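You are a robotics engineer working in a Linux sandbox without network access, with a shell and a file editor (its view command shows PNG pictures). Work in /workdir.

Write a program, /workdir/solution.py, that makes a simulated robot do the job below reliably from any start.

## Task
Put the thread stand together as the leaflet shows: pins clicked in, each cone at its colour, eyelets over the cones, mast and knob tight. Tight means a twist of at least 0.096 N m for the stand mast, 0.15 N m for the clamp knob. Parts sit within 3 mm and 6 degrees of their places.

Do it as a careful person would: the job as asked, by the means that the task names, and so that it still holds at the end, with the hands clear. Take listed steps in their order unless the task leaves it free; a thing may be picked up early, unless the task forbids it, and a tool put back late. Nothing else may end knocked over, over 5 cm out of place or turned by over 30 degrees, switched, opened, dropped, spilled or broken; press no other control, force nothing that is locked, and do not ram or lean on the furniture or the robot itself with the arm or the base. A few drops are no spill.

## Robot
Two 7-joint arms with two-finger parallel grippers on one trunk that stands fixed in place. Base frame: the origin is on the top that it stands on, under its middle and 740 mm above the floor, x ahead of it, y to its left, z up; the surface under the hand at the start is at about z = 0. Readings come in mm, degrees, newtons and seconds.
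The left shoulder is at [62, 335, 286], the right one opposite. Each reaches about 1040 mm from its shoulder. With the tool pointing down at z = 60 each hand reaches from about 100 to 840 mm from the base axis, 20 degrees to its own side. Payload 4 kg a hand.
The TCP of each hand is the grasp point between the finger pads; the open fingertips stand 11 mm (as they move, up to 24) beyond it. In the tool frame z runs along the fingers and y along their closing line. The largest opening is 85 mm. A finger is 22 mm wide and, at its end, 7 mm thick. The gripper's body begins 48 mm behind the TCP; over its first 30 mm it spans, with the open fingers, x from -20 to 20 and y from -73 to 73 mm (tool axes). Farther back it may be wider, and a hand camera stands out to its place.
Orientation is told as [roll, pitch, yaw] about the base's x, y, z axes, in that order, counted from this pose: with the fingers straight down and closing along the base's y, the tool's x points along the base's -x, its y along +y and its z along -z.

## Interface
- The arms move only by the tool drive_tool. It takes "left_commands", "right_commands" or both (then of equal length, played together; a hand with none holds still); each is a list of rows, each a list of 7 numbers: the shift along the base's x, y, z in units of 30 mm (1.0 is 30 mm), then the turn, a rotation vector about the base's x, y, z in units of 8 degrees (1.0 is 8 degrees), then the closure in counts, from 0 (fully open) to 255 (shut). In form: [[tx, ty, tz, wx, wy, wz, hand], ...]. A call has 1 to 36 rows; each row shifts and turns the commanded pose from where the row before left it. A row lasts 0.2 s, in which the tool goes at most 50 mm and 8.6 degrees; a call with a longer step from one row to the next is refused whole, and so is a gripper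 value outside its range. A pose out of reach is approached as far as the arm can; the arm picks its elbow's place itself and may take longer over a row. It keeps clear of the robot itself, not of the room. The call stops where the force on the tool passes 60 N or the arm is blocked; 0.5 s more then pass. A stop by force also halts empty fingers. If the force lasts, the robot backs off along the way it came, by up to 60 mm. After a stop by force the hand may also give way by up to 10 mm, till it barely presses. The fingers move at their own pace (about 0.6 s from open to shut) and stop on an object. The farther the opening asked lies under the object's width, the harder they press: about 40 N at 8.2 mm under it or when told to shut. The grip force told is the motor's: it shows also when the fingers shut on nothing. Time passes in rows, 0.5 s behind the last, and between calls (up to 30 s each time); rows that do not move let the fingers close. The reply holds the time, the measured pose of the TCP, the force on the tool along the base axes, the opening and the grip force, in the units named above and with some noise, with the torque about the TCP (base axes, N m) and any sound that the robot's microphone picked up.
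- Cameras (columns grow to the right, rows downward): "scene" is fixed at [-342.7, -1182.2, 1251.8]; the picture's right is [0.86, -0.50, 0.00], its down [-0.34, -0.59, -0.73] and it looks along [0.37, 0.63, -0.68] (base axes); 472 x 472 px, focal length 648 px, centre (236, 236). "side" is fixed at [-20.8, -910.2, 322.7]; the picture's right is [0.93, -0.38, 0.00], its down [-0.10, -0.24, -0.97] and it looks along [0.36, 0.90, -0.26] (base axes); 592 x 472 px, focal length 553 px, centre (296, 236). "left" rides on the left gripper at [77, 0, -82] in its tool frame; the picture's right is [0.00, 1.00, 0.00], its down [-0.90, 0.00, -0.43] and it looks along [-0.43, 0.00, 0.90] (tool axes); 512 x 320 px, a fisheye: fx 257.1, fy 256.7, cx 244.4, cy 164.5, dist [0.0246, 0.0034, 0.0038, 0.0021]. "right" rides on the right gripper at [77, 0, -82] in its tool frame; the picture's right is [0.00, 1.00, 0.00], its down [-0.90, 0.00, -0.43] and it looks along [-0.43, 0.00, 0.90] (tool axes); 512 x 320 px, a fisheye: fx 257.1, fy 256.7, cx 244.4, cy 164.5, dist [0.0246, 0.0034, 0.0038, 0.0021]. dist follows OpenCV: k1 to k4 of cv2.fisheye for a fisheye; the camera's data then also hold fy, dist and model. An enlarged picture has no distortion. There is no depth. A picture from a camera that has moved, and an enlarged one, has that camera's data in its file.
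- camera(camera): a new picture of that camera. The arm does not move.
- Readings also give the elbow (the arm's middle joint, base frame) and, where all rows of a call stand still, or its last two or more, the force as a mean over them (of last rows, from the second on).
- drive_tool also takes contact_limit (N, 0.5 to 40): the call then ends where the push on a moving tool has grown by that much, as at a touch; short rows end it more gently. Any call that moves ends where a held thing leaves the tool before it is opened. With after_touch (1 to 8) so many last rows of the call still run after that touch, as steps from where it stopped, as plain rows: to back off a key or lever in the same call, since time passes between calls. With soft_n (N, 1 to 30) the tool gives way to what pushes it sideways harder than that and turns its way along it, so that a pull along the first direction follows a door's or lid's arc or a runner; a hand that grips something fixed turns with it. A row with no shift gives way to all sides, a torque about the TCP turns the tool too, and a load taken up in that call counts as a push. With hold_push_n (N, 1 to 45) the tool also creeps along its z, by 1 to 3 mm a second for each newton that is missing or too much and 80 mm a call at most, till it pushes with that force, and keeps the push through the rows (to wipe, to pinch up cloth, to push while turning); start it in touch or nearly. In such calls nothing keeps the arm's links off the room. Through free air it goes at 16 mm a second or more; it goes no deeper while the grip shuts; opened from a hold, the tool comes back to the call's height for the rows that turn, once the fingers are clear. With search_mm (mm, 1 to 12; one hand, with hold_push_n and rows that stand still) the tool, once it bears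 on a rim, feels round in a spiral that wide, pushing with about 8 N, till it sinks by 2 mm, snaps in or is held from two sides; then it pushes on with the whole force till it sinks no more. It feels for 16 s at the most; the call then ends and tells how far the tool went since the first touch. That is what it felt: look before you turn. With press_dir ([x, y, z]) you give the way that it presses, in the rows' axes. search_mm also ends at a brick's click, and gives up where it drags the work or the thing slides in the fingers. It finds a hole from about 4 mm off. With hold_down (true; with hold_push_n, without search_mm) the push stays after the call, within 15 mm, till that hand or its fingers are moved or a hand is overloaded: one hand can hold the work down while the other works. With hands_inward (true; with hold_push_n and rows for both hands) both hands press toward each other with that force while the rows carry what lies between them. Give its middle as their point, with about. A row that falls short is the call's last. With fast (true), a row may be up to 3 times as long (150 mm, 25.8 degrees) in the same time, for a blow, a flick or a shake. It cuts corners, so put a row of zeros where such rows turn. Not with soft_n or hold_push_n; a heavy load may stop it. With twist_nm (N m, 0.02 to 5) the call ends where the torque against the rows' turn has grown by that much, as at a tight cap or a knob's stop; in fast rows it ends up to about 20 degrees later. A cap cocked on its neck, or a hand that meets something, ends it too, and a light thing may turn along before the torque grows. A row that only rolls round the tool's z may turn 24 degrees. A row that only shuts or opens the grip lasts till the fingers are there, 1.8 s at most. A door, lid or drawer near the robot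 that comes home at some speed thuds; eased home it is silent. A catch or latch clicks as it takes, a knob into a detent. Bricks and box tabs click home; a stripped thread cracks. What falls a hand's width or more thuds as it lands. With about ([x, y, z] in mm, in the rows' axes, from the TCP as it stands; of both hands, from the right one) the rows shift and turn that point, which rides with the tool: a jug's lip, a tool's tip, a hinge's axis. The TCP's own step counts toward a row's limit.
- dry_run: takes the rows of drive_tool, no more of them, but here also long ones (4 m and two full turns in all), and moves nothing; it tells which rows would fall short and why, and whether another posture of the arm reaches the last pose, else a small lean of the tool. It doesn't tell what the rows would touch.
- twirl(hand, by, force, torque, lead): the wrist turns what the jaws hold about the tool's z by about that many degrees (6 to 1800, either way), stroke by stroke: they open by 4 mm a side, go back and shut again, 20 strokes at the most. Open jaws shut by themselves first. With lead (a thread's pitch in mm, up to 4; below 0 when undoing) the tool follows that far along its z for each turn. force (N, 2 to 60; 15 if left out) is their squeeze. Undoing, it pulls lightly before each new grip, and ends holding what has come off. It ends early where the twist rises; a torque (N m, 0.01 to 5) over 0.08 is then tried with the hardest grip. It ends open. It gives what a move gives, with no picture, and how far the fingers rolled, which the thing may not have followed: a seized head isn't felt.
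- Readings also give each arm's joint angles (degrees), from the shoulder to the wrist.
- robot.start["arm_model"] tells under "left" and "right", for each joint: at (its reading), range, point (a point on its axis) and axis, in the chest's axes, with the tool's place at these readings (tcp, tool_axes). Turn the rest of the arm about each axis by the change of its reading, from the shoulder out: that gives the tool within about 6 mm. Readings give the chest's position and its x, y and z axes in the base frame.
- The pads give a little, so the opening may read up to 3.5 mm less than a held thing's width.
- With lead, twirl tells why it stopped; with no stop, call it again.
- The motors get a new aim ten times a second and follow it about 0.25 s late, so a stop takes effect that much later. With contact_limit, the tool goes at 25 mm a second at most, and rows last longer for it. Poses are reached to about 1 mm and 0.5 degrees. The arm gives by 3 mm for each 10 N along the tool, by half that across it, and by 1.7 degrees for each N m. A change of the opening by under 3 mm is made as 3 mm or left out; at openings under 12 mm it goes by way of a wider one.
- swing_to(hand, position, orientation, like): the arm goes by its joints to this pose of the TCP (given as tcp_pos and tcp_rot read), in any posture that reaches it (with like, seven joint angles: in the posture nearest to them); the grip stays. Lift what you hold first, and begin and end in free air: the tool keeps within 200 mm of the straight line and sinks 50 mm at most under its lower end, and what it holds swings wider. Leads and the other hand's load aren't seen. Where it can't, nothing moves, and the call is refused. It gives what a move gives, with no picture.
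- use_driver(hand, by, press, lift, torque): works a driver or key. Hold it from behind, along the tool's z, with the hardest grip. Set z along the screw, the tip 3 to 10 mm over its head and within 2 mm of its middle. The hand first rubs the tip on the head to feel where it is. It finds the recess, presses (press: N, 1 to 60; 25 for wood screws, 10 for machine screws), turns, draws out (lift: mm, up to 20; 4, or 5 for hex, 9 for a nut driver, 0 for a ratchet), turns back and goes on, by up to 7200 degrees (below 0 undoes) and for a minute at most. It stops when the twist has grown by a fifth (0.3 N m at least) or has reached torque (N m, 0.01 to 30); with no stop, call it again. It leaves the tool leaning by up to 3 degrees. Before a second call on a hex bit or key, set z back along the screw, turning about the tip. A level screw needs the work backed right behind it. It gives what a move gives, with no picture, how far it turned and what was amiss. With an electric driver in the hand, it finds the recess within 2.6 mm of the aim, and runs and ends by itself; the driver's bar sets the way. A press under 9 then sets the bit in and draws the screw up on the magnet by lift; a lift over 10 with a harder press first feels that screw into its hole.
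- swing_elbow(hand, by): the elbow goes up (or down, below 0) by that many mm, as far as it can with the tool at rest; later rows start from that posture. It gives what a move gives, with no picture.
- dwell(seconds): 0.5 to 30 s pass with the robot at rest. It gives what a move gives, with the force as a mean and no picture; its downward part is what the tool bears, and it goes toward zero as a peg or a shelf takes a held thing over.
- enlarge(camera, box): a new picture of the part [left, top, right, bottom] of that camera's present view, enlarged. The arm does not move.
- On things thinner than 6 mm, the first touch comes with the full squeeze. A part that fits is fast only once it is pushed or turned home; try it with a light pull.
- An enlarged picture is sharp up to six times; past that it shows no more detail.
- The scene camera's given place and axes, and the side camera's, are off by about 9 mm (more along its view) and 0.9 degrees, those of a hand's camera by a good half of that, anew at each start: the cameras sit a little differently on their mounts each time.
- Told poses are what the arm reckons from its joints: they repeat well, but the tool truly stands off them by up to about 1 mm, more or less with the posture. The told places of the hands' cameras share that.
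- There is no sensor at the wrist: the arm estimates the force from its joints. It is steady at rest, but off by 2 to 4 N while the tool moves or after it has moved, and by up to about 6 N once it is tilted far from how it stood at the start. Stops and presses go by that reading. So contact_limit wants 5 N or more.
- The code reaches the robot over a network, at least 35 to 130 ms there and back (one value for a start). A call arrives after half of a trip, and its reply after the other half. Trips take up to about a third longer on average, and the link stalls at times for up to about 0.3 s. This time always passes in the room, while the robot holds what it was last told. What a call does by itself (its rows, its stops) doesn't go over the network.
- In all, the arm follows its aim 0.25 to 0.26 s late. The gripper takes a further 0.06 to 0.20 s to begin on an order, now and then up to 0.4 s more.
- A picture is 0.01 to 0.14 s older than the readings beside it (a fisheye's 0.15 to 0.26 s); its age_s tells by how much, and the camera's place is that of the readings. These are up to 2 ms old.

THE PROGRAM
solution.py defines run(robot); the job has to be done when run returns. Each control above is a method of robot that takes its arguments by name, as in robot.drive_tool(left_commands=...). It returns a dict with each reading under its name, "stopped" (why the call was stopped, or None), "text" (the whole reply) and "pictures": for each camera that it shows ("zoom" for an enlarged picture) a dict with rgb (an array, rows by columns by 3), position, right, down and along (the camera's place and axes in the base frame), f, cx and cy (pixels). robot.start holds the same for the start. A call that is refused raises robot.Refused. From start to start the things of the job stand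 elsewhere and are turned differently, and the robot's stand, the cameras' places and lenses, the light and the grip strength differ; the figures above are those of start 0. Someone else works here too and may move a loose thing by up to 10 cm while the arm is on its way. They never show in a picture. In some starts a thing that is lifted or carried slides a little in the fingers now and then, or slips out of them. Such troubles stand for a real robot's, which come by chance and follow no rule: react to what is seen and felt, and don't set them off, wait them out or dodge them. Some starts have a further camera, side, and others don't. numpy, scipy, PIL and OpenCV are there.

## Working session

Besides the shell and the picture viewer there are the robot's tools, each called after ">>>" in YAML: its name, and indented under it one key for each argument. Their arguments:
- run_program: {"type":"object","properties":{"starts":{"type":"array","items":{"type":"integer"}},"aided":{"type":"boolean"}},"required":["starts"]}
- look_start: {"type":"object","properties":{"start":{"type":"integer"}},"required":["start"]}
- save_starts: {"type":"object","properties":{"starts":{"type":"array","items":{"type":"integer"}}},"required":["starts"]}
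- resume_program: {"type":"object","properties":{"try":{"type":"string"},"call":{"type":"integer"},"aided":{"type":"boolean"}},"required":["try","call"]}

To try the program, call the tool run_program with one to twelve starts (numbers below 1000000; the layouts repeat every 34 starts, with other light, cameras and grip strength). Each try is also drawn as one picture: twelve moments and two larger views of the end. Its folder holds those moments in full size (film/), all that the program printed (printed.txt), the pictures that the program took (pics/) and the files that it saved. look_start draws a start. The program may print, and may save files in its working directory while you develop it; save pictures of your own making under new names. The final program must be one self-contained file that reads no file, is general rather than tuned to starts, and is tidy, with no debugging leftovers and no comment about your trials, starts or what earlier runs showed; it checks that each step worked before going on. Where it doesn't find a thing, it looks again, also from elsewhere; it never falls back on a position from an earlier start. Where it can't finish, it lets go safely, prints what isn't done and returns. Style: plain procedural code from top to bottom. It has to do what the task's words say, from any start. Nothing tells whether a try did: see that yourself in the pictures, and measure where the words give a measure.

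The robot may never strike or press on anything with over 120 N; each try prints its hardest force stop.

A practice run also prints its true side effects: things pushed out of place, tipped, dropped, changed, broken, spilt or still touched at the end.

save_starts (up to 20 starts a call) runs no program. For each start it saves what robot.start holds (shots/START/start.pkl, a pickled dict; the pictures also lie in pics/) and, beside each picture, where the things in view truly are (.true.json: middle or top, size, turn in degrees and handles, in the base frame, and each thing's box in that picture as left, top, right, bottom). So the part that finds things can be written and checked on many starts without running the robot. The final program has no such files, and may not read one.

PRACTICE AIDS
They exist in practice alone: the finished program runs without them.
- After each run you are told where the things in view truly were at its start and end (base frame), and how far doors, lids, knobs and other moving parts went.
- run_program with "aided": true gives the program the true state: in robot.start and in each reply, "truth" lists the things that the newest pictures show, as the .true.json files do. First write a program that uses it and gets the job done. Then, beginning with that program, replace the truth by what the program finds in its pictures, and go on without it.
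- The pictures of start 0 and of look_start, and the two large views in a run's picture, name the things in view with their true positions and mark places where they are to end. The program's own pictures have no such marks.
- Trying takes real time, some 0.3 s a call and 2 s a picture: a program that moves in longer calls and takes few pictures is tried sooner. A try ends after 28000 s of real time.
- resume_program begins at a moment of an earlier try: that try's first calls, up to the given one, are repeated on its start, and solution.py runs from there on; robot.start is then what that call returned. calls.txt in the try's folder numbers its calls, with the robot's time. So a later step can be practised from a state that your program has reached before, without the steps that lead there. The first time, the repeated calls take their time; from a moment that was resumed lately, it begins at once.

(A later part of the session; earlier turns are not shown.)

```bash
cd /workdir && cat src/45_table.py src/50_space.py
```

```text
def ramp(values, start, end):
    return np.clip((values - start) / (end - start), 0.0, 1.0)


def tints(picture):
    """Per pixel, compared with the wooden top: how much redder, bluer and brighter it is, as logarithms."""
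    logs = np.log(cv2.GaussianBlur(picture["rgb"].astype(np.float32), (0, 0), 0.8) + 6.0)
    redder, bluer, brighter = logs[..., 0] - logs[..., 1], logs[..., 2] - logs[..., 1], logs[..., 1]
    wood = np.abs(redder - bluer - np.percentile(redder - bluer, 90)) < 0.15
    redder, bluer, brighter = (v - np.median(v[wood]) for v in (redder, bluer, brighter))
    wood = ((np.abs(redder) < 0.08) & (np.abs(bluer) < 0.08) & (brighter > -0.9)).astype(np.float32)
    total, weight = (cv2.GaussianBlur(cv2.resize(v, None, fx=0.125, fy=0.125, interpolation=cv2.INTER_AREA), (0, 0), 4.0)
                     for v in (wood * brighter, wood))
    return redder, bluer, brighter - cv2.resize(total / (weight + 1e-4), wood.shape[::-1])


def materials(picture):
    """For each kind of surface, how much each pixel looks like it."""
    redder, bluer, brighter = tints(picture)
    maps = {"red": ramp(redder, 0.3, 0.55), "green": ramp(-redder, 0.25, 0.4) * ramp(bluer, 0.25, 0.1),
            "yellow": ramp(-bluer, 0.2, 0.35) * ramp(redder, -0.25, -0.1), "blue": ramp(bluer, 0.45, 0.6)}
    maps["coloured"] = np.max(list(maps.values()), axis=0)
    maps["grey"] = np.maximum(ramp(bluer - redder, 0.1, 0.28), ramp(brighter, -0.8, -1.2)) * (1.0 - maps["coloured"])
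    maps["white"] = maps["grey"] * ramp(brighter, -0.35, -0.1)
    maps["dark"] = maps["grey"] * ramp(brighter, -0.15, -0.35)
    maps["wood"] = 1.0 - np.maximum(maps["grey"], maps["coloured"])
    size = int(0.18 * picture["f"])
    maps["shaded"] = maps["grey"] * ramp(cv2.morphologyEx(brighter, cv2.MORPH_BLACKHAT, np.ones((size, size), np.uint8)), 0.04, 0.14)
    maps["bare"] = maps["wood"] + maps["white"]
    maps["rack"] = maps["wood"] * ramp(redder - bluer - 0.3 * brighter, 0.05, 0.16)
    return maps


def table_view(job, pictures, low, high, known=np.zeros((0, 3))):
    """What the pictures show of a stretch of the table, but for the fingers and some known points, to be laid onto a grid."""
    x, y = np.meshgrid(np.arange(low[0], high[0], CELL), np.arange(low[1], high[1], CELL), indexing="ij")
    sights = []
    for picture in pictures:
        camera = camera_of(picture, job["mount"][picture["hand"]])
        fingers = out_of(picture["tool"], np.vstack([box_points(*box, 4.0) for box in gripper_boxes(picture["opening"])]))
        clear = np.ones(picture["rgb"].shape[:2], np.float32)
        for points, margin in ((fingers, 3.5), (known, 6.0)):
            points = points[(points - camera["place"]) @ camera["axes"][:, 2] > 10.0]
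            radii = margin * picture["f"] / np.linalg.norm(points - camera["place"], axis=1)
            for u, v, radius in np.c_[project(camera, points), radii].round().astype(int).tolist():
                cv2.circle(clear, (u, v), radius, 0.0, -1)
        clear[[0, -1]] = clear[:, [0, -1]] = 0.0
        sights.append({"camera": camera, "clear": clear, "maps": materials(picture), "pixels": {}})
    return {"pictures": pictures, "grid": np.stack([x, y, 0.0 * x], axis=-1), "sights": sights, "layers": {}}


def layer(view, material, height):
    """Over the grid: how far the pictures agree on the material at that height. One sight of wood shows it is empty."""
    if (material, height) not in view["layers"]:
        seen = []
        for sight in view["sights"]:
            if height not in sight["pixels"]:
                sight["pixels"][height] = project(sight["camera"], view["grid"] + height * UP).astype(np.float32)
            maps = [sight["maps"][material], sight["maps"]["wood"], np.ones_like(sight["clear"])]
            seen.append(sample(np.dstack(maps) * sight["clear"][..., None], sight["pixels"][height]))
        like, wood, count = np.sum(seen, axis=0).transpose(2, 0, 1)
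        if material in ("wood", "bare"):
            share = np.max(seen, axis=0)[..., 0]
        else:
            share = like / (0.7 * like + (0.7 if material == "rack" else 2.0) * np.abs(wood - like * (material == "rack"))
                            + 0.3 * count + 0.2)
        view["layers"][material, height] = share
    return view["layers"][material, height]


def match(view, patches, yaw):
    """Over the grid: how well a shape's patches of material are met with the shape resting there."""
    rows, columns = view["grid"].shape[:2]
    score = np.ones((rows, columns), np.float32)
    for material, points in patches:
        total = np.zeros_like(score)
        for x, y, z in points @ turn([0, 0, yaw]).T:
            i, j = round(x / CELL), round(y / CELL)
            if abs(i) < rows and abs(j) < columns:
                moved = layer(view, material, 4 * round(z / 4))[max(i, 0):rows + min(i, 0), max(j, 0):columns + min(j, 0)]
                total[max(-i, 0):rows - max(i, 0), max(-j, 0):columns - max(j, 0)] += moved
        score *= 0.05 + total / len(points)
    return score ** (1.0 / len(patches))


def stance(shape, tilt, floor):
    """A shape's pose when it rests at a tilt with its middle over the origin, and the patches that it shows then."""
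    if tilt == 0 and floor == 0:
        return upright(0, 0), shape["patches"]
    solid = shape["solid"] @ turn([0, tilt, 0]).T
    low, high = solid.min(axis=0), solid.max(axis=0)
    pose = (np.r_[-(low + high)[:2] / 2.0, floor - low[2]], turn([0, tilt, 0]))
    x, y = (high - low)[:2] / 2.0 + 9.0
    border = frame_edges([[-x, -y, floor], [x, -y, floor], [x, y, floor], [-x, y, floor]], 20)[:, :3]
    patches = [("shaded" if floor and material == "white" else material, out_of(pose, points)) for material, points in shape["patches"]]
    return pose, [patch for patch in patches if patch[0] != "wood"] + [("bare", border)]


def floor_under(job, points):
    """The height of what a thing would rest on at the points: the base's top or the table."""
    beside = np.abs(into(job["base"]["pose"], points) - [0.0, 14.0, 0.0]) - [165.0, 58.0, np.inf]
    return BASE_TOP * (beside.max(axis=-1) < 0.0)


def free_cells(job, view, shape, taken, floor):
    """The cells of the grid at which a shape could rest on this floor, away from the points already taken."""
    grid, taken = view["grid"], taken[(taken[:, 2] > floor) & (taken[:, 2] < floor + 60.0)]
    free = (floor_under(job, grid) > 0.0 if floor else np.ones(grid.shape[:2])).astype(np.uint8)
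    for i, j in np.unique(np.round((taken[:, :2] - grid[0, 0, :2]) / CELL).astype(int), axis=0).tolist():
        cv2.circle(free, (j, i), min(3, round(shape["solid"][:, 0].max() / CELL)), 0, -1)
    return free


def likely_places(view, patches, yaws, free):
    """The few poses on free cells at which the patches are best met, with their scores."""
    scores = np.array([match(view, patches, yaw) for yaw in yaws])
    best, places = scores.max(axis=0), []
    for _ in range(4):
        i, j = np.unravel_index((best * free).argmax(), best.shape)
        places.append(((view["grid"][i, j], turn([0, 0, yaws[scores[:, i, j].argmax()]])), float(best[i, j] * free[i, j])))
        cv2.circle(free, (int(j), int(i)), 6, 0, -1)
    return [(pose, score) for pose, score in places if score > max(0.7 * places[0][1], 0.1)]


def fit_on_table(job, pictures, shape, pose, width, screens=()):
    """Seek the shape's edges within a width round a pose and fit them. Gives the pose and the share of edges met."""
    turning = "round" not in shape or abs(pose[1][2, 2]) < 0.99
    freedoms, shifts = TURNING_ON_TABLE if turning else ON_TABLE, np.linspace(-width, width, 13 if turning else 21)
    pose = search_pose(job, pictures, shape, pose, freedoms, [shifts, shifts, shifts[::2] / 3.0][:len(freedoms)], screens)
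    return refine_pose(job, pictures, shape, pose, freedoms, screens, 0.3 + width / 5.0)


def fit_freely(job, pictures, shape, pose, width, screens=()):
    """The same, but where that leaves many edges unmet, the shape may also lean or lie higher."""
    level = fit_on_table(job, pictures, shape, pose, width, screens)
    free = level
    for reach in (7.0, 4.0) if level[1] < 0.8 else ():
        free = refine_pose(job, pictures, shape, free[0], np.eye(6), screens, reach)
    sunk = min(0.0, out_of(free[0], shape["solid"])[:, 2].min())
    return max(level, (shifted(free[0], -sunk * UP), 0.85 * free[1]), key=lambda entry: entry[1])


def spot(job, view, kind, taken, fallen=False):
    """Where a thing of this kind stands or, if it may have fallen, lies. Gives the pose and how sure that is (0 to 1)."""
    shape, found = SHAPES[kind], [(None, 0.0)]
    for tilt, floor in itertools.product(shape["tilts"], (0.0, BASE_TOP)) if fallen else [(0, 0.0)]:
        resting, patches = stance(shape, tilt, floor)
        yaws = [0.0] if "round" in shape and tilt % 180 == 0 else np.arange(-180.0, 180.0, 3.0)
        for place, score in likely_places(view, patches, yaws, free_cells(job, view, shape, taken, floor)):
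            for end_over_end in (0.0, 180.0) if tilt % 180 else (0.0,):
                pose = joined(place, joined(upright(0, 0, 0, end_over_end), resting))
                pose, share = (fit_freely if fallen else fit_on_table)(job, view["pictures"], shape, pose, 15.0 if "cone" in kind else 9.0)
                found.append((pose, score * share / shape.get("plainness", 1.0)))
    return max(found, key=lambda entry: entry[1])


CELL = 4.0


def pose_of(job, thing):
    """A thing's pose in the base frame. It is kept relative to what bears it: the table, the stand or a hand."""
    if thing["on"] in HANDS:
        return joined(tool_pose(job, thing["on"]), thing["pose"])
    if thing["on"] == "stand":
        return joined(job["base"]["pose"], thing["pose"])
    return thing["pose"]


def seated(job, seat=None):
    """What is on the stand, or at one of its seats."""
    return [thing for thing in job["things"] if thing["on"] == "stand"
            and (seat is None or np.linalg.norm(thing["pose"][0][:2] - seat[:2]) < 10.0)]


def held_by(job, hand):
    return next((thing for thing in job["things"] if thing["on"] == hand), None)


def other(hand):
    return HANDS[hand == "left"]


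def tube(start, end, radius):
    """Points on the skin of a rod."""
    axis = line(start, end, 20.0)
    across = np.linalg.svd(axis[:1, 3:])[2][1:]
    return (axis[:, None, :3] + ring(radius, 0, 4 + int(radius / 4))[:, :2] @ across).reshape(-1, 3)


def trunk_points(job):
    """The robot's own post and the columns of its arms."""
    parts = [tube([0, 0, 0], [0, 0, 75], 52), box_points([-105, -35, 75], [85, 35, 110], 12), tube([15, 0, 110], [-215, 0, 900], 26)]
    return np.vstack(parts + [tube(shoulder * [1, 1, 0], shoulder + 50 * UP, 48) for shoulder in job["shoulder"].values()])


def arm_points(job, hand, pose, elbow):
    wrist = pose[0] - WRIST * pose[1][:, 2]
    corners = np.vstack([box_points(block[:3], block[3:6], 25) for block in hand_blocks(85.0)])
    return np.vstack([out_of(pose, corners), tube(pose[0] - 75 * pose[1][:, 2], wrist, 44),
                      tube(wrist, elbow, 46), tube(elbow, job["shoulder"][hand], 48)])


def obstacles(job, without=(), arm=None):
    """Points of all that stands about, but for some things, and with an arm where it is now."""
    parts = [out_of(pose_of(job, thing), SHAPES[thing["kind"]]["solid"]) for thing in job["things"]
             if thing["on"] in ("table", "rack", "stand") and not any(thing is left_out for left_out in without)]
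    if arm:
        parts.append(arm_points(job, arm, tool_pose(job, arm), np.array(job["now"][arm + "_elbow"])))
    return np.vstack(parts + [trunk_points(job)])


def hand_blocks(opening):
    """The hand in the tool's frame, one block a row: low corner, high corner and a radius added round the z axis."""
    behind = [[-54, -16, -118, -30, 16, -82, 0], [0, 0, -140, 0, 0, -75, 38], [40, -14, -116, 101, 14, -80, 0],
              [0, -46, -163, 81, 46, -139, 0], [0, 0, -355, 0, 0, -139, 45]]
    return np.vstack([np.pad(gripper_boxes(opening).reshape(-1, 6), [(0, 0), (0, 1)]), behind])


def gap_to_blocks(blocks, points):
    """The least distance from the points to the blocks, up to 60 mm."""
    low, high = (blocks[:, :3] - blocks[:, 6:]).min(axis=0), (blocks[:, 3:6] + blocks[:, 6:]).max(axis=0)
    points = points[((points > low - 60.0) & (points < high + 60.0)).all(axis=1)][:, None]
    beyond = np.maximum(np.maximum(blocks[:, :3] - points, points - blocks[:, 3:6]), 0.0)
    aside = np.maximum(np.hypot(beyond[..., 0], beyond[..., 1]) - blocks[:, 6], 0.0)
    return float(np.hypot(aside, beyond[..., 2]).min(initial=60.0))


def clearance(job, pose, opening, points, load=None, floor=0.0):
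    """How far the hand and its load keep from the points, the walls and (but for the fingertips) the floor under them."""
    blocks = hand_blocks(opening)
    gap = gap_to_blocks(blocks, into(pose, points))
    if load:
        gap = min(gap, gap_to_blocks(SHAPES[load["kind"]]["blocks"], into(joined(pose, load["pose"]), points)))
    for normal, level in [(-UP, -floor), *job["walls"]]:
        way = normal @ pose[1]
        far = np.maximum(blocks[2:, :3] * way, blocks[2:, 3:6] * way).sum(axis=1) + blocks[2:, 6] * math.hypot(*way[:2])
        gap = min(gap, level - normal @ pose[0] - far.max())
    return gap


def posture(job, hand, pose):
    """The arm with its elbow on top: its joint angles, the elbow's place, and the slack (mm) to the limits of its reach."""
    shoulder = job["shoulder"][hand]
    span = pose[0] - WRIST * pose[1][:, 2] - shoulder
    reach, radius, bearing = np.linalg.norm(span), math.hypot(*span[:2]), heading(span)
    lift, fold = np.degrees(np.arccos(np.clip([(UPPER_ARM ** 2 + reach ** 2 - FOREARM ** 2) / (2 * UPPER_ARM * reach),
                                               (reach ** 2 - UPPER_ARM ** 2 - FOREARM ** 2) / (2 * UPPER_ARM * FOREARM)], -1, 1)))
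    lean = heading([span[2], radius]) - lift
    hand_axes = (turn([0, 0, bearing]) @ turn([0, lean + fold, 0])).T @ pose[1]
    swivel = (heading(hand_axes[:, 2] + [1e-3, 0, 0]) + 90.0) % 180.0 - 90.0
    hand_axes = turn([0, 0, -swivel]) @ hand_axes
    bend = heading(hand_axes[[2, 0], 2])
    roll = wrap(heading((turn([0, -bend, 0]) @ hand_axes)[:, 0]) + 180.0)
    slack = min(reach - 252.0, 715.0 - reach, radius - 150.0, 3 * min(110.0 - abs(bend), 145.0 - abs(roll), 150.0 - abs(bearing)))
    elbow = shoulder + UPPER_ARM * (turn([0, 0, bearing]) @ turn([0, lean, 0]))[:, 2]
    return np.array([-bearing, lean, 0.0, fold, swivel, bend, roll]), elbow, slack


def polar(job, hand, pose):
    """A tool pose as the arm's column sees it: the wrist's bearing, radius and height, then twist, pitch and roll."""
    wrist = pose[0] - WRIST * pose[1][:, 2]
    away = wrist - job["shoulder"][hand]
    yaw, pitch, roll = tool_angles(pose[1])
    return np.array([heading(away), math.hypot(*away[:2]), wrist[2], wrap(yaw - heading(away) - 180.0), pitch, roll])


def from_polar(job, hand, bearing, radius, height, twist=0.0, pitch=0.0, roll=0.0):
    axes = tool_axes(bearing + 180.0 + twist, pitch, roll)
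    x, y = job["shoulder"][hand][:2] + radius * turn([0, 0, bearing])[:2, 0]
    return np.array([x, y, height]) + WRIST * axes[:, 2], axes


def arcs(job, hand, stops):
    """Poses a row apart through some polar stops: round the arm's column and never through the wrist's end stop."""
    poses = []
    for a, b in zip(stops, stops[1:]):
        span = np.abs(b - a)
        shift = np.linalg.norm([span[0] * (max(a[1], b[1]) + 100.0) / 57.3, span[1], span[2]]) + 2.0 * span[4]
        count = math.ceil(max(shift / 38.0, (abs(b[0] + b[3] - a[0] - a[3]) + span[4] + span[5]) / 7.8) - 1e-3)
        poses += [from_polar(job, hand, *(a + (b - a) * k / count)) for k in range(1, count + 1)]
    return poses


def routes(job, hand, goal):
    """Ways to the goal: first the lowest that keep well clear of everything, then those that barely do."""
    start, load = aimed_pose(job, hand), held_by(job, hand)
    points, opening = obstacles(job, arm=other(hand)), job["now"][hand + "_opening"]
    a, b = polar(job, hand, start), polar(job, hand, goal)
    wanted = min(32.0, *(clearance(job, pose, opening, points, load) for pose in (start, goal))) - 2.0
    tightest = min(0.0, posture(job, hand, start)[2], posture(job, hand, goal)[2]) - 4.0
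    narrow = []
    for height in [None, *np.arange(min(a[2], b[2]), 900.0, 35.0)]:
        for radius in [None] if height is None else [None, 330.0, 470.0]:
            stops = [a, b]
            if height is not None:
                widest = np.interp(height, [300.0, 500.0, 600.0, 700.0, 800.0, 900.0], [710.0, 660.0, 570.0, 470.0, 340.0, 160.0])
                tops = [np.r_[stop[0], min(stop[1], widest), height, stop[3:]] for stop in (a, b)]
                middles = [np.r_[top[0], min(radius, widest), top[2:]] for top in tops] if radius else []
                stops = [a, tops[0], *middles, tops[1], b]
            poses, gap = arcs(job, hand, stops) or [goal], 60.0
            for pose in poses:
                gap = min(gap, clearance(job, pose, opening, points, load) if posture(job, hand, pose)[2] > tightest else -99.0)
                if gap < min(wanted, 6.0):
                    break
            if gap >= wanted:
                yield poses
            elif gap >= min(wanted, 6.0):
                narrow.append((gap, poses))
    yield from (poses for _, poses in sorted(narrow, key=lambda entry: -entry[0]))


def strain(job, hand, poses, opening, points, floor=0.0, limit=np.inf):
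    """A cost for working at these poses: low where the arm is at ease and the hand has room, endless where it cannot."""
    postures = [posture(job, hand, pose) for pose in poses]
    if min(slack for _, _, slack in postures) < 0.0:
        return np.inf
    across = np.sign(job["shoulder"][hand][1])
    cost = max((joints[6] / 45.0) ** 2 + (joints[4] / 20.0) ** 2 + ((joints[3] - 95.0) / 30.0) ** 4
               + (max(across * joints[0] - 55.0, 0.0) / 5.0) ** 2 for joints, _, _ in postures)
    for place, axes in job["shunned"][hand]:
        cost += max((np.linalg.norm(pose[0] - place) < 80.0) * (12.0 + 25.0 * (np.sum(pose[1] * axes) > 2.6)) for pose in poses)
    gap = 25.0
    for pose in poses:
        if cost + (25.0 - gap) ** 2 / 6.0 >= limit or gap < 3.0:
            break
        gap = min(gap, clearance(job, pose, opening, points, floor=floor))
    return cost + (25.0 - gap) ** 2 / 6.0 if gap >= 3.0 else np.inf


def easiest(job, hand, options, opening, points, floor=0.0, limit=np.inf):
    """Of some lists of poses, the one with the least strain (None if none stays under the limit), and that strain."""
    best = (None, limit)
    for poses in sorted(options, key=lambda poses: abs(polar(job, hand, poses[0])[3])):
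        cost = strain(job, hand, poses, opening, points, floor, best[1])
        best = (poses, cost) if cost < best[1] else best
    return best
```

```bash
cd /workdir && cat src/60_search.py; cat dev/x5.py
```

```text
def screens_for(job, thing):
    """The turned parts near a thing that may hide some of it, and the wood round the foot of what stands in the rack."""
    place = pose_of(job, thing)[0]
    screens = [(SHAPES[near["kind"]], pose_of(job, near)) for near in job["things"]
               if near is not thing and near["on"] and "round" in SHAPES[near["kind"]]
               and np.linalg.norm((pose_of(job, near)[0] - place)[:2]) < 250.0]
    return screens + [(RACK_WOOD, upright(*place[:2]))] * (thing["on"] == "rack")


def raise_hands(job):
    """Lift both hands, untwist the wrists and bring each in front of its own column."""
    for hand in HANDS:
        place, axes = tool_pose(job, hand)
        drive(job, hand, [(np.r_[place[:2], max(place[2], 430.0)], axes)])
    for hand in HANDS:
        place, axes = aimed_pose(job, hand)
        roll = (job["now"][hand + "_joint angles"] * job["mirror"][hand])[6]
        drive(job, hand, [(place, turn([0, 0, roll * k / 4]) @ axes) for k in (1, 2, 3)])
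        drive(job, hand, arcs(job, hand, [polar(job, hand, aimed_pose(job, hand)), np.array([0.0, 300.0, 780.0, 0, 0, 0])]))


def empty_hands(job):
    """The hands that hold nothing, with their fingers set to open wide on the next move."""
    hands = [hand for hand in HANDS if not held_by(job, hand)]
    job["closure"].update(dict.fromkeys(hands, 0.0))
    return hands


def overview(job, variant):
    """Pictures of the whole table from high above; each variant is taken from other places."""
    swing, twist = ((0.0, 0.0), (-14.0, 65.0), (-28.0, -65.0))[variant % 3]
    pictures = []
    for hand in empty_hands(job):
        ease_arm(job, hand)
        outward = np.sign(job["shoulder"][hand][1])
        poses = [from_polar(job, hand, outward * (bearing + swing), radius, 735.0, twist, pitch if variant % 3 == 0 else 0.0)
                 for bearing, radius, pitch in ((0, 300, 0), (0, 435, 20), (-28, 462, 20), (-55, 352, 0))]
        if variant % 3:
            poses = [from_polar(job, hand, outward * 25.0, 290.0, 700.0, twist)] + poses
        make_room(job, hand, poses)
        for pose in poses:
            if clearance(job, pose, 85.0, obstacles(job)) > 20.0:
                with contextlib.suppress(Mishap):
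                    travel(job, hand, pose)
                    pictures.append(take_picture(job, hand))
    return pictures


def take_stock(job, view, things, least=0.55):
    """Seek the things in a view of the table. Those that are found stand on the table from then on."""
    for thing in things:
        thing["on"] = None
    for thing in things:
        pose, sure = spot(job, view, thing["kind"], obstacles(job))
        if sure > least:
            thing.update(pose=pose, on="table")


def table_walls(view):
    """The far edges of the table, beyond which there may be walls, as outward normals and distances."""
    wood = cv2.morphologyEx((layer(view, "wood", 0) > 0.7).astype(np.uint8), cv2.MORPH_OPEN, np.ones((7, 7), np.uint8))
    _, labels, sizes, _ = cv2.connectedComponentsWithStats(wood)
    top = view["grid"][labels == 1 + sizes[1:, cv2.CC_STAT_AREA].argmax()]
    slant = cv2.minAreaRect(top[:, :2].astype(np.float32))[2]
    walls = [(normal, (top @ normal).max()) for normal in (turn([0, 0, slant + 90 * k])[:, 0] for k in range(4))]
    return [(normal, level + 10.0) for normal, level in walls if level > 300.0 and normal[0] > -0.5]


def calibrate(job, hand):
    """Look at the base from many sides, near and far, to learn how this hand's camera sits."""
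    base, pictures = job["base"], []
    middle, along = out_of(base["pose"], np.array([0, 14, 20.0])), base["pose"][1][:, 0]
    bearing = heading(middle - job["shoulder"][hand])
    views = [(middle + offset * along, tool_axes(bearing + 180.0 + twist, pitch), distance) for offset, twist, distance, pitch in (
        (0, 0, 300, 0), (70, -80, 260, 0), (-70, -80, 160, 0), (0, 0, 150, 0), (0, 0, 200, -22), (70, 80, 160, 0), (-70, 80, 260, 0), (0, 0, 280, 15))]
    views = [(aim, (aim - distance * axes[:, 2], axes)) for aim, axes, distance in views]
    views = [(aim, pose) for aim, pose in views if posture(job, hand, pose)[2] > 0.0 and clearance(job, pose, 85.0, obstacles(job)) > 30.0]
    if len(views) < 3:
        raise Mishap(f"the {hand} hand cannot get a good look at the base")
    make_room(job, hand, [pose for _, pose in views])
    for aim, pose in views:
        travel(job, hand, pose)
        pictures.append(take_picture(job, hand, aim + np.outer([-60, 60], along), 70))
    pose = base["pose"]
    for count in (1, 3, len(pictures)):
        pose, miss = fit_mount(job, hand, pictures[:count], pose)
    if miss > 1.5:
        raise Mishap(f"the {hand} camera's pictures of the base do not agree")
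    base["pose"] = pose


def mark_colours(view, base):
    """The colours of the base's marks, in the order of its seats."""
    cells = [(out_of(base, box_points([x - 8, -38.5, BASE_TOP], [x + 8, -38.5, BASE_TOP], 4.0)) - view["grid"][0, 0]) / CELL for x in SEATS]
    return max(itertools.permutations(COLOURS), key=lambda colours: sum(
        sample(layer(view, colour, BASE_TOP), mark[None, :, 1::-1]).mean() for colour, mark in zip(colours, cells)))


def survey(job, variant):
    """Calibrate both cameras and find everything on the table."""
    pictures = overview(job, variant)
    fixtures = [thing for thing in job["things"] if thing["kind"] in ("base", "leaflet", "rack")]
    view = table_view(job, pictures, *TABLE_REACH)
    job["walls"] = table_walls(view)
    take_stock(job, view, fixtures, 0.1)
    if job["base"]["on"] is None:
        raise Mishap("the base is not to be seen")
    for hand in HANDS[::-1]:
        calibrate(job, hand)
    view = table_view(job, pictures, *TABLE_REACH)
    job["walls"] = table_walls(view)
    take_stock(job, view, [thing for thing in job["things"] if thing["kind"] not in ("pin", "mast")])
    if any(thing["on"] is None for thing in fixtures):
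        raise Mishap("the base, the rack or the leaflet is not to be seen")
    job["colours"] = mark_colours(view, job["base"]["pose"])
    racked = [thing for thing in job["things"] if thing["kind"] in ("pin", "mast")]
    for thing, x in zip(racked, (*RACK_PINS, RACK_MAST)):
        home = joined(fixtures[2]["pose"], upright(x, 0, 6))
        thing.update(pose=home, home=home, on="rack")


def look_round(job, point, reach):
    """A view of the table within some reach of a point, from up to three sides, with all that is known left out of it."""
    point, points, tours = point * [1.0, 1.0, 0.0], obstacles(job), []
    for hand in empty_hands(job):
        bearing, tour = heading(point - job["shoulder"][hand]), []
        for twist in (-95.0, 0.0, 95.0):
            turns = [turn([0, 0, bearing]) @ turn([0, -lean, 0]) @ tool_axes(180.0 + twist) for lean in (0.0, -15.0, 15.0, -30.0, 30.0)]
            options = [[(point + axes @ [aside, 0.0, -distance], axes)] for axes in turns for distance, aside in ((230, 50), (320, 60), (270, 0))]
            tour.append(easiest(job, hand, options, 85.0, points, limit=100.0))
        tours.append((sum(cost for _, cost in tour), hand, [poses[0] for poses, _ in tour if poses]))
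    pictures = []
    for _, hand, poses in sorted(tours, key=lambda tour: tour[0]):
        for pose in poses if len(pictures) < 2 else []:
            with contextlib.suppress(Mishap):
                ease_arm(job, hand)
                make_room(job, hand, poses)
                travel(job, hand, pose)
                pictures.append(take_picture(job, hand, point + 15.0 * UP, reach))
    return table_view(job, pictures, point - reach, point + reach, obstacles(job, [job["base"]])) if pictures else None


def middle_of(kind, pose):
    solid = out_of(pose, SHAPES[kind]["solid"])
    return (solid.min(axis=0) + solid.max(axis=0)) / 2.0


def seek_near(job, thing, point, seat):
    """Seek a thing round a point: in its hole of the rack, at its seat, or however it came to rest. Tells whether it was found."""
    kind, size = thing["kind"], np.ptp(SHAPES[thing["kind"]]["solid"], axis=0).max() / 2.0
    guesses = [(thing["home"], "rack")] if "home" in thing else []
    guesses += [] if seat is None else [(joined(job["base"]["pose"], upright(*seat)), "stand")]
    for reach, least in ((150.0 + size, 0.85), (50.0 + size, 0.5)):
        view = look_round(job, point, reach)
        if view is None:
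            return False
        for pose, on in guesses:
            thing.update(pose=pose, on=None)
            screens = screens_for(job, thing) + [(RACK_WOOD, upright(*pose[0][:2]))] * (on == "rack")
            found, share = fit_freely(job, view["pictures"], SHAPES[kind], pose, 4.0, screens)
            if np.linalg.norm((pose[0] - point)[:2]) < 150.0 and share > 0.55 and np.linalg.norm(found[0] - pose[0]) < 8.0:
                thing.update(pose=pose if on == "rack" else upright(*seat), on=on)
                return True
        pose, sure = spot(job, view, kind, obstacles(job), kind != "base")
        thing["pose"] = pose if sure > 0.25 else upright(*point)
        if sure > least and (least < 0.8 or pose[1][2, 2] > 0.999):
            thing["on"] = "table"
            return True
        if sure <= 0.25:
            return False
        point, guesses = middle_of(kind, pose), []
    return False


def find_again(job, thing, seat=None):
    """Seek a thing that is not where it was: round its last place first, then all over the table from new places."""
    if thing["pose"] is not None and seek_near(job, thing, middle_of(thing["kind"], thing["pose"]), seat):
        return
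    for _ in range(2):
        job["overviews"] += 1
        view = table_view(job, overview(job, job["overviews"]), *TABLE_REACH, obstacles(job, [job["base"]]))
        taken = obstacles(job)
        for _ in range(2):
            pose, sure = spot(job, view, thing["kind"], taken, thing["pose"] is not None and thing["kind"] != "base")
            if sure < 0.25:
                break
            if seek_near(job, thing, middle_of(thing["kind"], pose), None):
                return
            taken = np.vstack([taken, out_of(pose, SHAPES[thing["kind"]]["solid"])])
    raise Mishap(f"the {thing['kind']} is not to be found")


def look_at(job, hand, thing, width, least):
    """Fit a resting thing in an enlarged picture. It counts as lost if too little of it is there."""
    shape, screens = SHAPES[thing["kind"]], screens_for(job, thing)
    picture = take_picture(job, hand, out_of(thing["pose"], shape["solid"]), width + 4.0)
    pose, share = fit_on_table(job, [picture], shape, thing["pose"], width, screens)
    if share < least:
        thing["on"] = None
        raise Mishap(f"the {thing['kind']} is not where it was")
    if thing is job["base"] and share > 0.7:
        pose, _ = refine_pose(job, [picture], shape, pose, np.eye(6)[[0, 1, 2, 5]], screens, 1.5)
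    thing["pose"] = pose


def find_ring(job, hand, centre, radius, width):
    """The middle of a level ring-shaped edge near a point, or None."""
    picture = take_picture(job, hand, centre, radius + width + 8.0)
    pose, share = fit_on_table(job, [picture], {"edges": circle([0, 0, 0], radius, 40), "round": True}, upright(*centre), width)
    return pose[0] if share > 0.6 else None


def confirm(job, hand, thing):
    """Check that a thing is at its seat. Gives its pose as seen, in the stand's frame."""
    shape, pose = SHAPES[thing["kind"]], pose_of(job, thing)
    picture = take_picture(job, hand, out_of(pose, shape["solid"]), 12.0)
    seen, share = fit_freely(job, [picture], shape, pose, 3.0, screens_for(job, thing))
    if share < 0.5:
        thing.update(pose=pose, on=None)
        raise Mishap(f"the {thing['kind']} is not to be seen at its seat")
    return relative(job["base"]["pose"], seen)


TABLE_REACH = ((-200.0, -720.0), (940.0, 720.0))
RACK_WOOD = {"profile": [(20, 0), (20, 32)]}


ASK=[54.5]; PICKS=[0]
def rd(job,h,tag,r=None):
    r=r or job['now']; log('  G',tag,r[h+'_opening'],r[h+'_gripper_force'],(r['stopped'] or '')[:70])
_close=close_on; _hold=check_hold; _lead=lead
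def lead(job,hand,poses,**o):
    t=held_by(job,hand)
    if not (t and t['kind']=='pad'): return _lead(job,hand,poses,**o)
    r=drive(job,hand,poses,**o)
    if 'left the tool' in (r['stopped'] or ''): rd(job,hand,'LEFT')
    return bool(r['stopped'])
def close_on(job,hand,thing):
    ok=_close(job,hand,thing)
    if ok and thing['kind']=='pad':
        k=PICKS[0]+int(abs(job['base']['pose'][0][1])); PICKS[0]+=1; ASK[0]=(54.0,52.5)[k%2]
        r=set_opening(job,hand,ASK[0]); rd(job,hand,f'TABLE {ASK[0]}',r)
    return ok
def dev_run(robot):
    job=new_job(robot); raise_hands(job); attempt(job,'look',survey,[0],1); w=steps(job); attempt(job,*w[1],3)
    seat=A([-40.,0,20]); pad=None; t0=time.time()
    for off in ((0,0),(.7,0),(-.7,0),(0,.6),(0,-.6),(1.1,0),(-1.1,0),(0,0),(0,.9),(0,-.9),(0,0),(1.5,0),(-1.5,0),(0,0),(0,1.2),(0,-1.2),(0,0),(2,0),(-2,0)):
        if time.time()-t0>1100: break
        try:
            if pad is None:
                if not any(t['kind']=='pad' for t in job['things']): break
                pad=take_part(job,'pad',seat); hand=pad['on']
                if hand=='stand': job['things'].remove(pad); pad=None; continue
                entry=bring_over(job,hand,pad,seat); rd(job,hand,'over'); first=pad['pose']
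            g0=pad['pose']; T=tool_pose(job,hand)[1]
            at=holding_pose(shifted(entry,T@A([*off,0.])*[1,1,0]),g0); lead(job,hand,[shifted(at,2.0*UP)],step=5.,still=2); c0=CALLS[0]
            settle(job,hand,shifted(at,1.5*UP),g0[0],0.15); err=lambda:(out_of(tool_pose(job,hand),g0[0])-entry[0])@T*[1,1,-1]; e0=err(); n=CALLS[0]-c0
            nudge(job,hand,-8*UP,still=2); e1=err()
            def state():
                measure_grip(job,hand); g=pad['pose']; t=stilt(tool_pose(job,hand),g)
                return f"d {g[0]-g0[0]} t {t:.0f} s {J['share']:.2f} op {job['now'][hand+'_opening']}/{job['now'][hand+'_gripper_force']}",np.linalg.norm(g[0]-g0[0])<2.5 and abs(t)<10 and J['share']>.7,t
            a,ok,t=state(); log('TRIAL',hand[0],off,'n',n,'from',e0,'to',e1,'OK' if ok else 'BAD',a)
            for k in range(3):
                if abs(t)>=10 and J['share']>.55:
                    nudge(job,hand,np.sign(t)*1.5*T[:,0],still=2); a,ok,t=state(); log('   RIGHT',err(),'OK' if ok else 'BAD',a)
            if not ok and abs(t)<12 and J['share']>.55:
                nudge(job,hand,-3*UP,still=2); log('   DEEPER',err(),state()[0])
            lead(job,hand,[shifted(at,9*UP)],step=2.,still=3); c,ok,t=state()
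            if job['now'][hand+'_gripper_force']<0.5 and J['share']<.6:
                log('LOST',[(t['centre'],t['tilt']) for t in J['truth'] if 'felt' in t['name'] and np.linalg.norm((t['centre']-entry[0])[:2])<100],entry[0]); job['things'].remove(pad); pad=None; set_opening(job,hand,80); nudge(job,hand,60*UP); continue
            if not ok or abs(t)>3 or np.linalg.norm(pad['pose'][0]-first[0])>2.5:
                pad['pose']=first; nudge(job,hand,40*UP); mg=measure_grip; globals()['measure_grip']=lambda *a:None
                try: put_down(job,hand)
                finally: globals()['measure_grip']=mg
                pad=None
        except Mishap as m: print(m); pad=None
```

```bash
cd /workdir && cat dev/harness4.py; cat dev/L; cat build.sh; ls runs | tail -30
```

```text
import sys,pickle,time,traceback
A=np.array; np.set_printoptions(suppress=True,precision=1,linewidth=200)
_run=run; J={}; N=[0]; CALLS=[0]; MISH=[]; _print=print
def print(*a):
    s=' '.join(str(x) for x in a); MISH.append(s); log('PRINT',s)
def log(*a): _print(f"[{CALLS[0]} {J['job']['now']['t'] if J else 0:.0f}]",*a,file=LOG)
def st(job,h):
    r=job['now']; return f"{h[0]} {A(r[h+'_tcp_pos'])} {A(r[h+'_tcp_rot'])} F{A(r[h+'_force'])} op {r[h+'_opening']}/{r[h+'_gripper_force']} q{[int(x) for x in r[h+'_joint angles']]}"
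_call=call
def call(job,control,**k):
    J['job']=job; r=_call(job,control,**k); CALLS[0]+=1
    extra=[l for l in r['text'].split('\n') if l.startswith(('heard','stopped','the ','fingers','strokes')) or 'reach' in l or 'short' in l]
    h=k.get('hand') or ('left' if 'left_commands' in k else 'right')
    if control not in('camera','enlarge') and (extra or 'contact_limit' in k or control!='drive_tool'): log('  ',control[:5],st(job,h),[e[:95] for e in extra])
    if r.get('truth'): J['truth']=r['truth']
    return r
def dump(job,pic,shape,pose,tag,screens=()):
    cam=camera_of(pic,job['mount'][pic['hand']]); e=visible_edges(pic,cam,shape,pose,screens); im=pic['rgb'].copy()
    for u,v in project(cam,out_of(pose,e[:,:3])): cv2.circle(im,(int(round(u*8)),int(round(v*8))),7,(0,255,0),-1,cv2.LINE_AA,3)
    cv2.imwrite(f'o{CALLS[0]:03d}_{tag}.jpg',im[...,::-1],[1,80])
def kind_of(shape): return next((k for k,s in SHAPES.items() if s is shape),'ring').split()[-1]
def slim(p): return {k:v for k,v in p.items() if k!='slopes'}
def tilt(p): return math.degrees(math.acos(np.clip(p[1][2,2],-1,1)))
_fit=fit_on_table
def fit_on_table(job,pictures,shape,pose,width,screens=()):
    p2,s=_fit(job,pictures,shape,pose,width,screens)
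    if len(pictures)==1 and not J.get('quiet'):
        log('fit',kind_of(shape),p2[0],f'{heading(p2[1][:,0]):.1f} d',p2[0]-pose[0],f'share {s:.2f}'); dump(job,pictures[0],shape,p2,kind_of(shape),screens)
    return p2,s
_free=fit_freely
def fit_freely(job,pictures,shape,pose,width,screens=()):
    q=J.get('quiet'); J['quiet']=True; p2,s=_free(job,pictures,shape,pose,width,screens); J['quiet']=q
    if not q:
        log('free',kind_of(shape),p2[0],f'{heading(p2[1][:,0]):.1f} tilt {tilt(p2):.1f} d',p2[0]-pose[0],f'share {s:.2f}'); dump(job,pictures[0],shape,p2,'free',screens)
        pickle.dump(dict(P=[slim(p) for p in pictures],mount=job['mount'],kind=next(k for k,v in SHAPES.items() if v is shape),pose=pose,screens=screens),open(f'free{CALLS[0]:03d}.pkl','wb'))
    return p2,s
_spot=spot
def spot(job,view,kind,taken,fallen=False):
    J['quiet']=True; t0=time.process_time(); p,s=_spot(job,view,kind,taken,fallen); J['quiet']=False
    log('SPOTF' if fallen else 'spot',kind,None if p is None else (p[0],round(heading(p[1][:,0])),round(tilt(p))),f'{s:.2f} cpu {time.process_time()-t0:.0f}')
    if fallen and p is not None and len(view['pictures'])<4: dump(job,view['pictures'][0],SHAPES[kind],p,'spot')
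    return p,s
_view=table_view
def table_view(job,pictures,low,high,known=np.zeros((0,3))):
    pickle.dump(dict(P=[slim(p) for p in pictures],mount=job['mount'],low=low,high=high,known=known,things=job['things'],shoulder=job['shoulder']),open(f'view{CALLS[0]:03d}.pkl','wb')); return _view(job,pictures,low,high,known)
_mount=fit_mount
def fit_mount(job,hand,pictures,base):
    J['quiet']=True; r=_mount(job,hand,pictures,base); J['quiet']=False; log('mount',hand,len(pictures),job['mount'][hand],r[0][0],f'{r[1]:.2f}'); return r
TN={'pad':'felt pad','insert':'cone insert','bar':'guide bar','cone':'thread cone','pin':'spool pin','mast':'mast','knob':'knob'}
_held=fit_held
def fit_held(job,pic,kind,grip):
    g,s=_held(job,pic,kind,grip); P=joined(pic['tool'],g); dump(job,pic,SHAPES[kind],P,'held')
    pickle.dump(dict(pic=slim(pic),mount=job['mount'],kind=kind,grip=grip),open(f'held{CALLS[0]:03d}.pkl','wb'))
    c=out_of(P,A([0,-25.75,5]) if kind=='bar' else A([0,0,SHAPES[kind]['blocks'][0,5]/2])); tr=''
    T=[t for t in J.get('truth',[]) if TN[kind.split()[-1]] in t['name']]
    if T:
        t=min(T,key=lambda t:np.linalg.norm(t['centre']-c)); tr=f"true off {(t['centre']-c)@pic['tool'][1]} tilt {t['tilt']}"
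    log('held',kind,g[0],'d',g[0]-grip[0],f'tilt {tilt(P):.1f} share {s:.2f}',tr); return g,s
def stilt(tool,g): return math.degrees(math.asin((tool[1]@g[1])[:,2]@unit(np.cross(tool[1][:,1],UP))))
_hpad=fit_held_pad
def fit_held_pad(job,pic,grip):
    g,s=_hpad(job,pic,grip); P=joined(pic['tool'],g); dump(job,pic,SHAPES['pad'],(P[0],P[1]*[1,(pic['opening']+.3)/58,1]),'held')
    pickle.dump(dict(pic=slim(pic),mount=job['mount'],kind='pad',grip=grip),open(f'held{CALLS[0]:03d}.pkl','wb'))
    c=out_of(P,4.5*UP); tr=''; T=[t for t in J.get('truth',[]) if 'felt' in t['name']]; J['share']=s
    if T:
        t=min(T,key=lambda t:np.linalg.norm(t['centre']-c)); tr=f"true off {(t['centre']-c)@pic['tool'][1]} tilt {t['tilt']}"
    log('held pad',g[0],'d',g[0]-grip[0],f"tilt {stilt(pic['tool'],g):.1f} share {s:.2f} op {pic['opening']}",tr); return g,s
_pick=pick
def pick(job,hand,thing,poses):
    log('PICK',thing['kind'],hand,thing['pose'][0],'yaw,pitch',A(tool_angles(poses[0][1])[:2])); _pick(job,hand,thing,poses); log('  picked',st(job,hand))
_plan=plan
def plan(job,thing,seat):
    t0=time.process_time(); r=_plan(job,thing,seat); log('plan',thing['kind'],'table' if seat is None else 'seat',f'{r[0]:.1f}',r[1],f'cpu {time.process_time()-t0:.0f}'); return r
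_bring=bring_over
def bring_over(job,hand,thing,seat):
    r=_bring(job,hand,thing,seat); log('  over',r[0]); return r
_put=put_down
def put_down(job,hand):
    log('PUT DOWN',hand); _put(job,hand)
_again=find_again
def find_again(job,thing,seat=None):
    log('FIND AGAIN',thing['kind']); _again(job,thing,seat); log('  found',thing['on'],thing['pose'][0],round(tilt(thing['pose'])))
_bar=measure_bar
def measure_bar(job,hand,bar):
    a=_bar(job,hand,bar); T={t['name']:t for t in J.get('truth',[])}
    log('BAR askew',round(a,2),[(n,t.get('turn'),t.get('tilt')) for n,t in T.items() if 'guide' in n or 'base' in n]); return a
_attempt=attempt
def attempt(job,name,action,arguments,tries=6):
    log('=====',name); pickle.dump(dict({k:v for k,v in job.items() if k!='robot'},now={k:v for k,v in job['now'].items() if k not in('pictures','truth')},step=name),open(f'job{CALLS[0]:03d}.pkl','wb')); return _attempt(job,name,action,arguments,tries)
def run(robot):
    global LOG
    LOG=open('log.txt','w',buffering=1); t0=time.time()
    try: (dev_run if 'dev_run' in globals() else _run)(robot)
    except Exception: log(traceback.format_exc()); MISH.append(traceback.format_exc()[-300:])
    _print('; '.join(MISH)[:500],f'real {time.time()-t0:.0f}')
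#!/bin/bash
grep -v -E "spot|mount" /workdir/runs/$1/log.txt | sed -E "s/stopped in row ([0-9]+) \([a-z]+ hand\): the force on the tool changed by as much[^'\"]*/touch@\1/; s/ +/ /g; s/\[ /[/g" | cut -c1-${W:-190}
#!/bin/bash
# build.sh [dev extra files...]: without arguments the final program
cd /workdir; cat src/*.py "$@" > solution.py; python3 -m py_compile solution.py && wc -l solution.py
026_start8
027_start1
027_start10
027_start21
027_start22
027_start23
027_start30
027_start6
027_start8
028_start10
028_start23
028_start30
028_start8
029_start10
029_start2
029_start23
029_start3
029_start30
029_start4
029_start7
029_start8
030_start8
031_start10
031_start12
031_start2
031_start23
031_start3
031_start30
031_start4
031_start8
```

```bash
cd /workdir && W=170 dev/L 031_start12 | grep -E "PICK|TRIAL|held pad|over|G TABLE|fit ring|LOST|DEEPER" | head -60
```

```text
[91 147] PICK pin right [494.9 -210.1 6. ] yaw,pitch [-90. -0.]
[110 177] fit ring [323.9 13.1 19.8] 0.0 d [0.2 0.3 0. ] share 1.00
[111 178] over [323.9 13.1 19.8]
[126 207] PICK pad left [201.9 -166.1 0. ] yaw,pitch [90. -0.]
[136 228] G TABLE 52.5 53.2 2.5 
[139 232] held pad [1.5 1.4 25. ] d [1.5 1.4 1.8] tilt -0.1 share 0.99 op 53.2 true off [0.5 -0.8 0.1] tilt 0
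[143 236] held pad [1.5 1.4 25.2] d [-0. -0. 0.1] tilt -0.1 share 1.00 op 53.2 true off [0.7 -0.1 0.4] tilt 0
[145 239] fit ring [324.3 13.5 105. ] 0.0 d [0.4 -0. 0. ] share 1.00
[146 241] over [324.3 13.5 105. ]
[146 241] G over 53.2 2.0 
[154 250] held pad [2.3 1.2 21.1] d [0.8 -0.2 -4.1] tilt 1.5 share 0.64 op 53.5 true off [0.3 0.2 0.6] tilt 4
[154 250] TRIAL l (0, 0) n 5 from [0.2 -0. 1.1] to [0.6 0.3 -3.8] BAD d [0.8 -0.2 -4.1] t 2 s 0.64 op 53.5/4.3
[156 252] held pad [1.9 1.3 17.7] d [-0.4 0. -3.4] tilt -2.7 share 0.77 op 53.2 true off [-0.6 0.2 0.1] tilt 4
[156 252] DEEPER [0.5 -0.4 -7.4] d [0.4 -0.1 -7.5] t -3 s 0.77 op 53.2/2.9
[158 256] held pad [2. 1.2 16.9] d [0.2 -0.1 -0.8] tilt -2.2 share 0.79 op 53.2 true off [0.6 0.6 0.3] tilt 4
[178 302] PICK pad left [620. 331.9 0. ] yaw,pitch [180. -0.]
[188 320] G TABLE 52.5 52.8 1.8 
[191 324] held pad [0.9 1.4 22.4] d [1. 1.4 -0.7] tilt -0.5 share 0.98 op 52.8 true off [-0.7 -0.2 0.2] tilt 0
[195 330] held pad [1. 1.4 22.3] d [0. 0. -0.] tilt 0.1 share 1.00 op 52.8 true off [0.1 0.3 0.3] tilt 0
[197 332] fit ring [324.2 14.4 104.8] 0.0 d [0.3 0.8 0. ] share 1.00
[198 334] over [324.2 14.4 104.8]
[198 334] G over 52.8 1.3 
[202 338] held pad [1.2 1.3 16.6] d [0.2 -0.1 -5.7] tilt -0.1 share 0.88 op 53.2 true off [0.1 -0. 0.3] tilt 1
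[202 338] TRIAL l (0.7, 0) n 1 from [0.8 0.1 1. ] to [0.9 0.4 -5.3] BAD d [0.2 -0.1 -5.7] t -0 s 0.88 op 53.2/3.9
[204 340] held pad [1.3 1.3 12.1] d [0.1 -0. -4.5] tilt -0.3 share 0.90 op 53.2 true off [-0.1 -0.1 0.5] tilt 1
[204 340] DEEPER [1.1 0.4 -9.8] d [0.3 -0.1 -10.2] t -0 s 0.90 op 53.2/2.6
[206 344] held pad [1.2 1.4 12. ] d [-0. 0. -0.1] tilt -0.3 share 0.97 op 52.8 true off [0.6 0.1 0.4] tilt 1
[223 380] PICK pad left [620.1 332.5 0. ] yaw,pitch [180. -0.]
[233 402] G TABLE 54.0 54.0 1.6 
[236 406] held pad [1.6 1.4 23.9] d [1.1 1.4 0. ] tilt -0.1 share 0.98 op 54.0 true off [-0.7 0.4 -0.1] tilt 0
[240 412] held pad [1.5 1.4 24. ] d [-0. -0. 0.1] tilt 0.0 share 0.99 op 54.0 true off [0.7 0.1 -0.5] tilt 0
[242 415] fit ring [324.6 14.2 104.9] 0.0 d [0.6 0.6 0. ] share 1.00
[243 416] over [324.6 14.2 104.9]
[243 416] G over 54.0 2.0 
[249 423] held pad [1.8 1.3 19.3] d [0.2 -0.1 -4.7] tilt 0.7 share 0.79 op 54.5 true off [-0.2 0.2 0. ] tilt 2
[249 423] TRIAL l (-0.7, 0) n 3 from [-0.7 0.1 1.3] to [-0.3 0.1 -4.2] BAD d [0.2 -0.1 -4.7] t 1 s 0.79 op 54.5/3.3
[251 425] held pad [2.2 1.2 16. ] d [0.4 -0.1 -3.3] tilt 2.2 share 0.61 op 54.5 true off [-0.4 0. 0.1] tilt 3
[251 425] DEEPER [-0.7 0.1 -7.9] d [0.7 -0.2 -8. ] t 2 s 0.61 op 54.5/3.4
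[253 429] held pad [3.2 1.3 14.3] d [1. 0.1 -1.7] tilt 3.4 share 0.72 op 54.0 true off [-0.8 0.4 1.5] tilt 4
[270 466] PICK pad left [620.2 331.8 0. ] yaw,pitch [180. -0.]
[278 485] G TABLE 52.5 52.8 1.6 
[281 489] held pad [1.2 1.4 23.4] d [1.3 1.4 -0.1] tilt -0.2 share 0.99 op 53.2 true off [-0.7 0.4 0.5] tilt 0
[285 495] held pad [1.3 1.4 23.3] d [0. 0. -0.] tilt 0.1 share 0.97 op 53.2 true off [0.3 0. 0. ] tilt 0
[287 498] fit ring [324. 14.4 104.8] 0.0 d [0.2 0.9 0. ] share 1.00
[288 499] over [324. 14.4 104.8]
[288 499] G over 53.2 1.9 
[291 502] held pad [1.6 1.3 18.1] d [0.3 -0.1 -5.2] tilt 0.0 share 0.93 op 53.2 true off [0.1 -0.5 -0.1] tilt 1
[291 502] TRIAL l (0, 0.6) n 0 from [0.1 0.6 1.6] to [-0.4 0.5 -6.2] BAD d [0.3 -0.1 -5.2] t -0 s 0.93 op 53.2/2.1
[293 503] held pad [1.5 1.3 18.3] d [-0.1 -0. 0.1] tilt -0.0 share 0.96 op 53.2 true off [0.2 -0.7 0.1] tilt 1
[293 503] DEEPER [-0.2 0.6 -8.7] d [0.3 -0.1 -5.1] t -0 s 0.96 op 53.2/2.2
[295 507] held pad [1.4 1.3 18.3] d [-0.1 -0. 0.1] tilt -0.1 share 0.98 op 53.2 true off [0.2 -0.4 0.3] tilt 1
[315 548] PICK pad left [619.9 331.9 0. ] yaw,pitch [180. -0.]
[323 567] G TABLE 54.0 54.5 1.4 
[326 571] held pad [0.4 1.4 25.1] d [0.1 1.4 1.4] tilt -0.2 share 0.99 op 54.0 true off [-0.2 -0.5 -0.2] tilt 0
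[330 577] held pad [0.5 1.4 25. ] d [0.1 -0. -0. ] tilt -0.0 share 0.99 op 54.0 true off [0.3 -0.2 0.3] tilt 0
[332 580] fit ring [324.8 15.6 104.8] 0.0 d [1.1 1.9 0. ] share 1.00
[333 581] over [324.8 15.6 104.8]
[333 581] G over 54.0 1.4 
[349 600] held pad [0.9 1.3 18.7] d [0.5 -0.1 -6.3] tilt 0.9 share 0.85 op 54.5 true off [0.2 0.6 0.6] tilt 1
[349 600] TRIAL l (0, -0.6) n 13 from [-0.3 -0.7 1.3] to [0.1 -0.4 -5.6] BAD d [0.5 -0.1 -6.3] t 1 s 0.85 op 54.5/3.1
```

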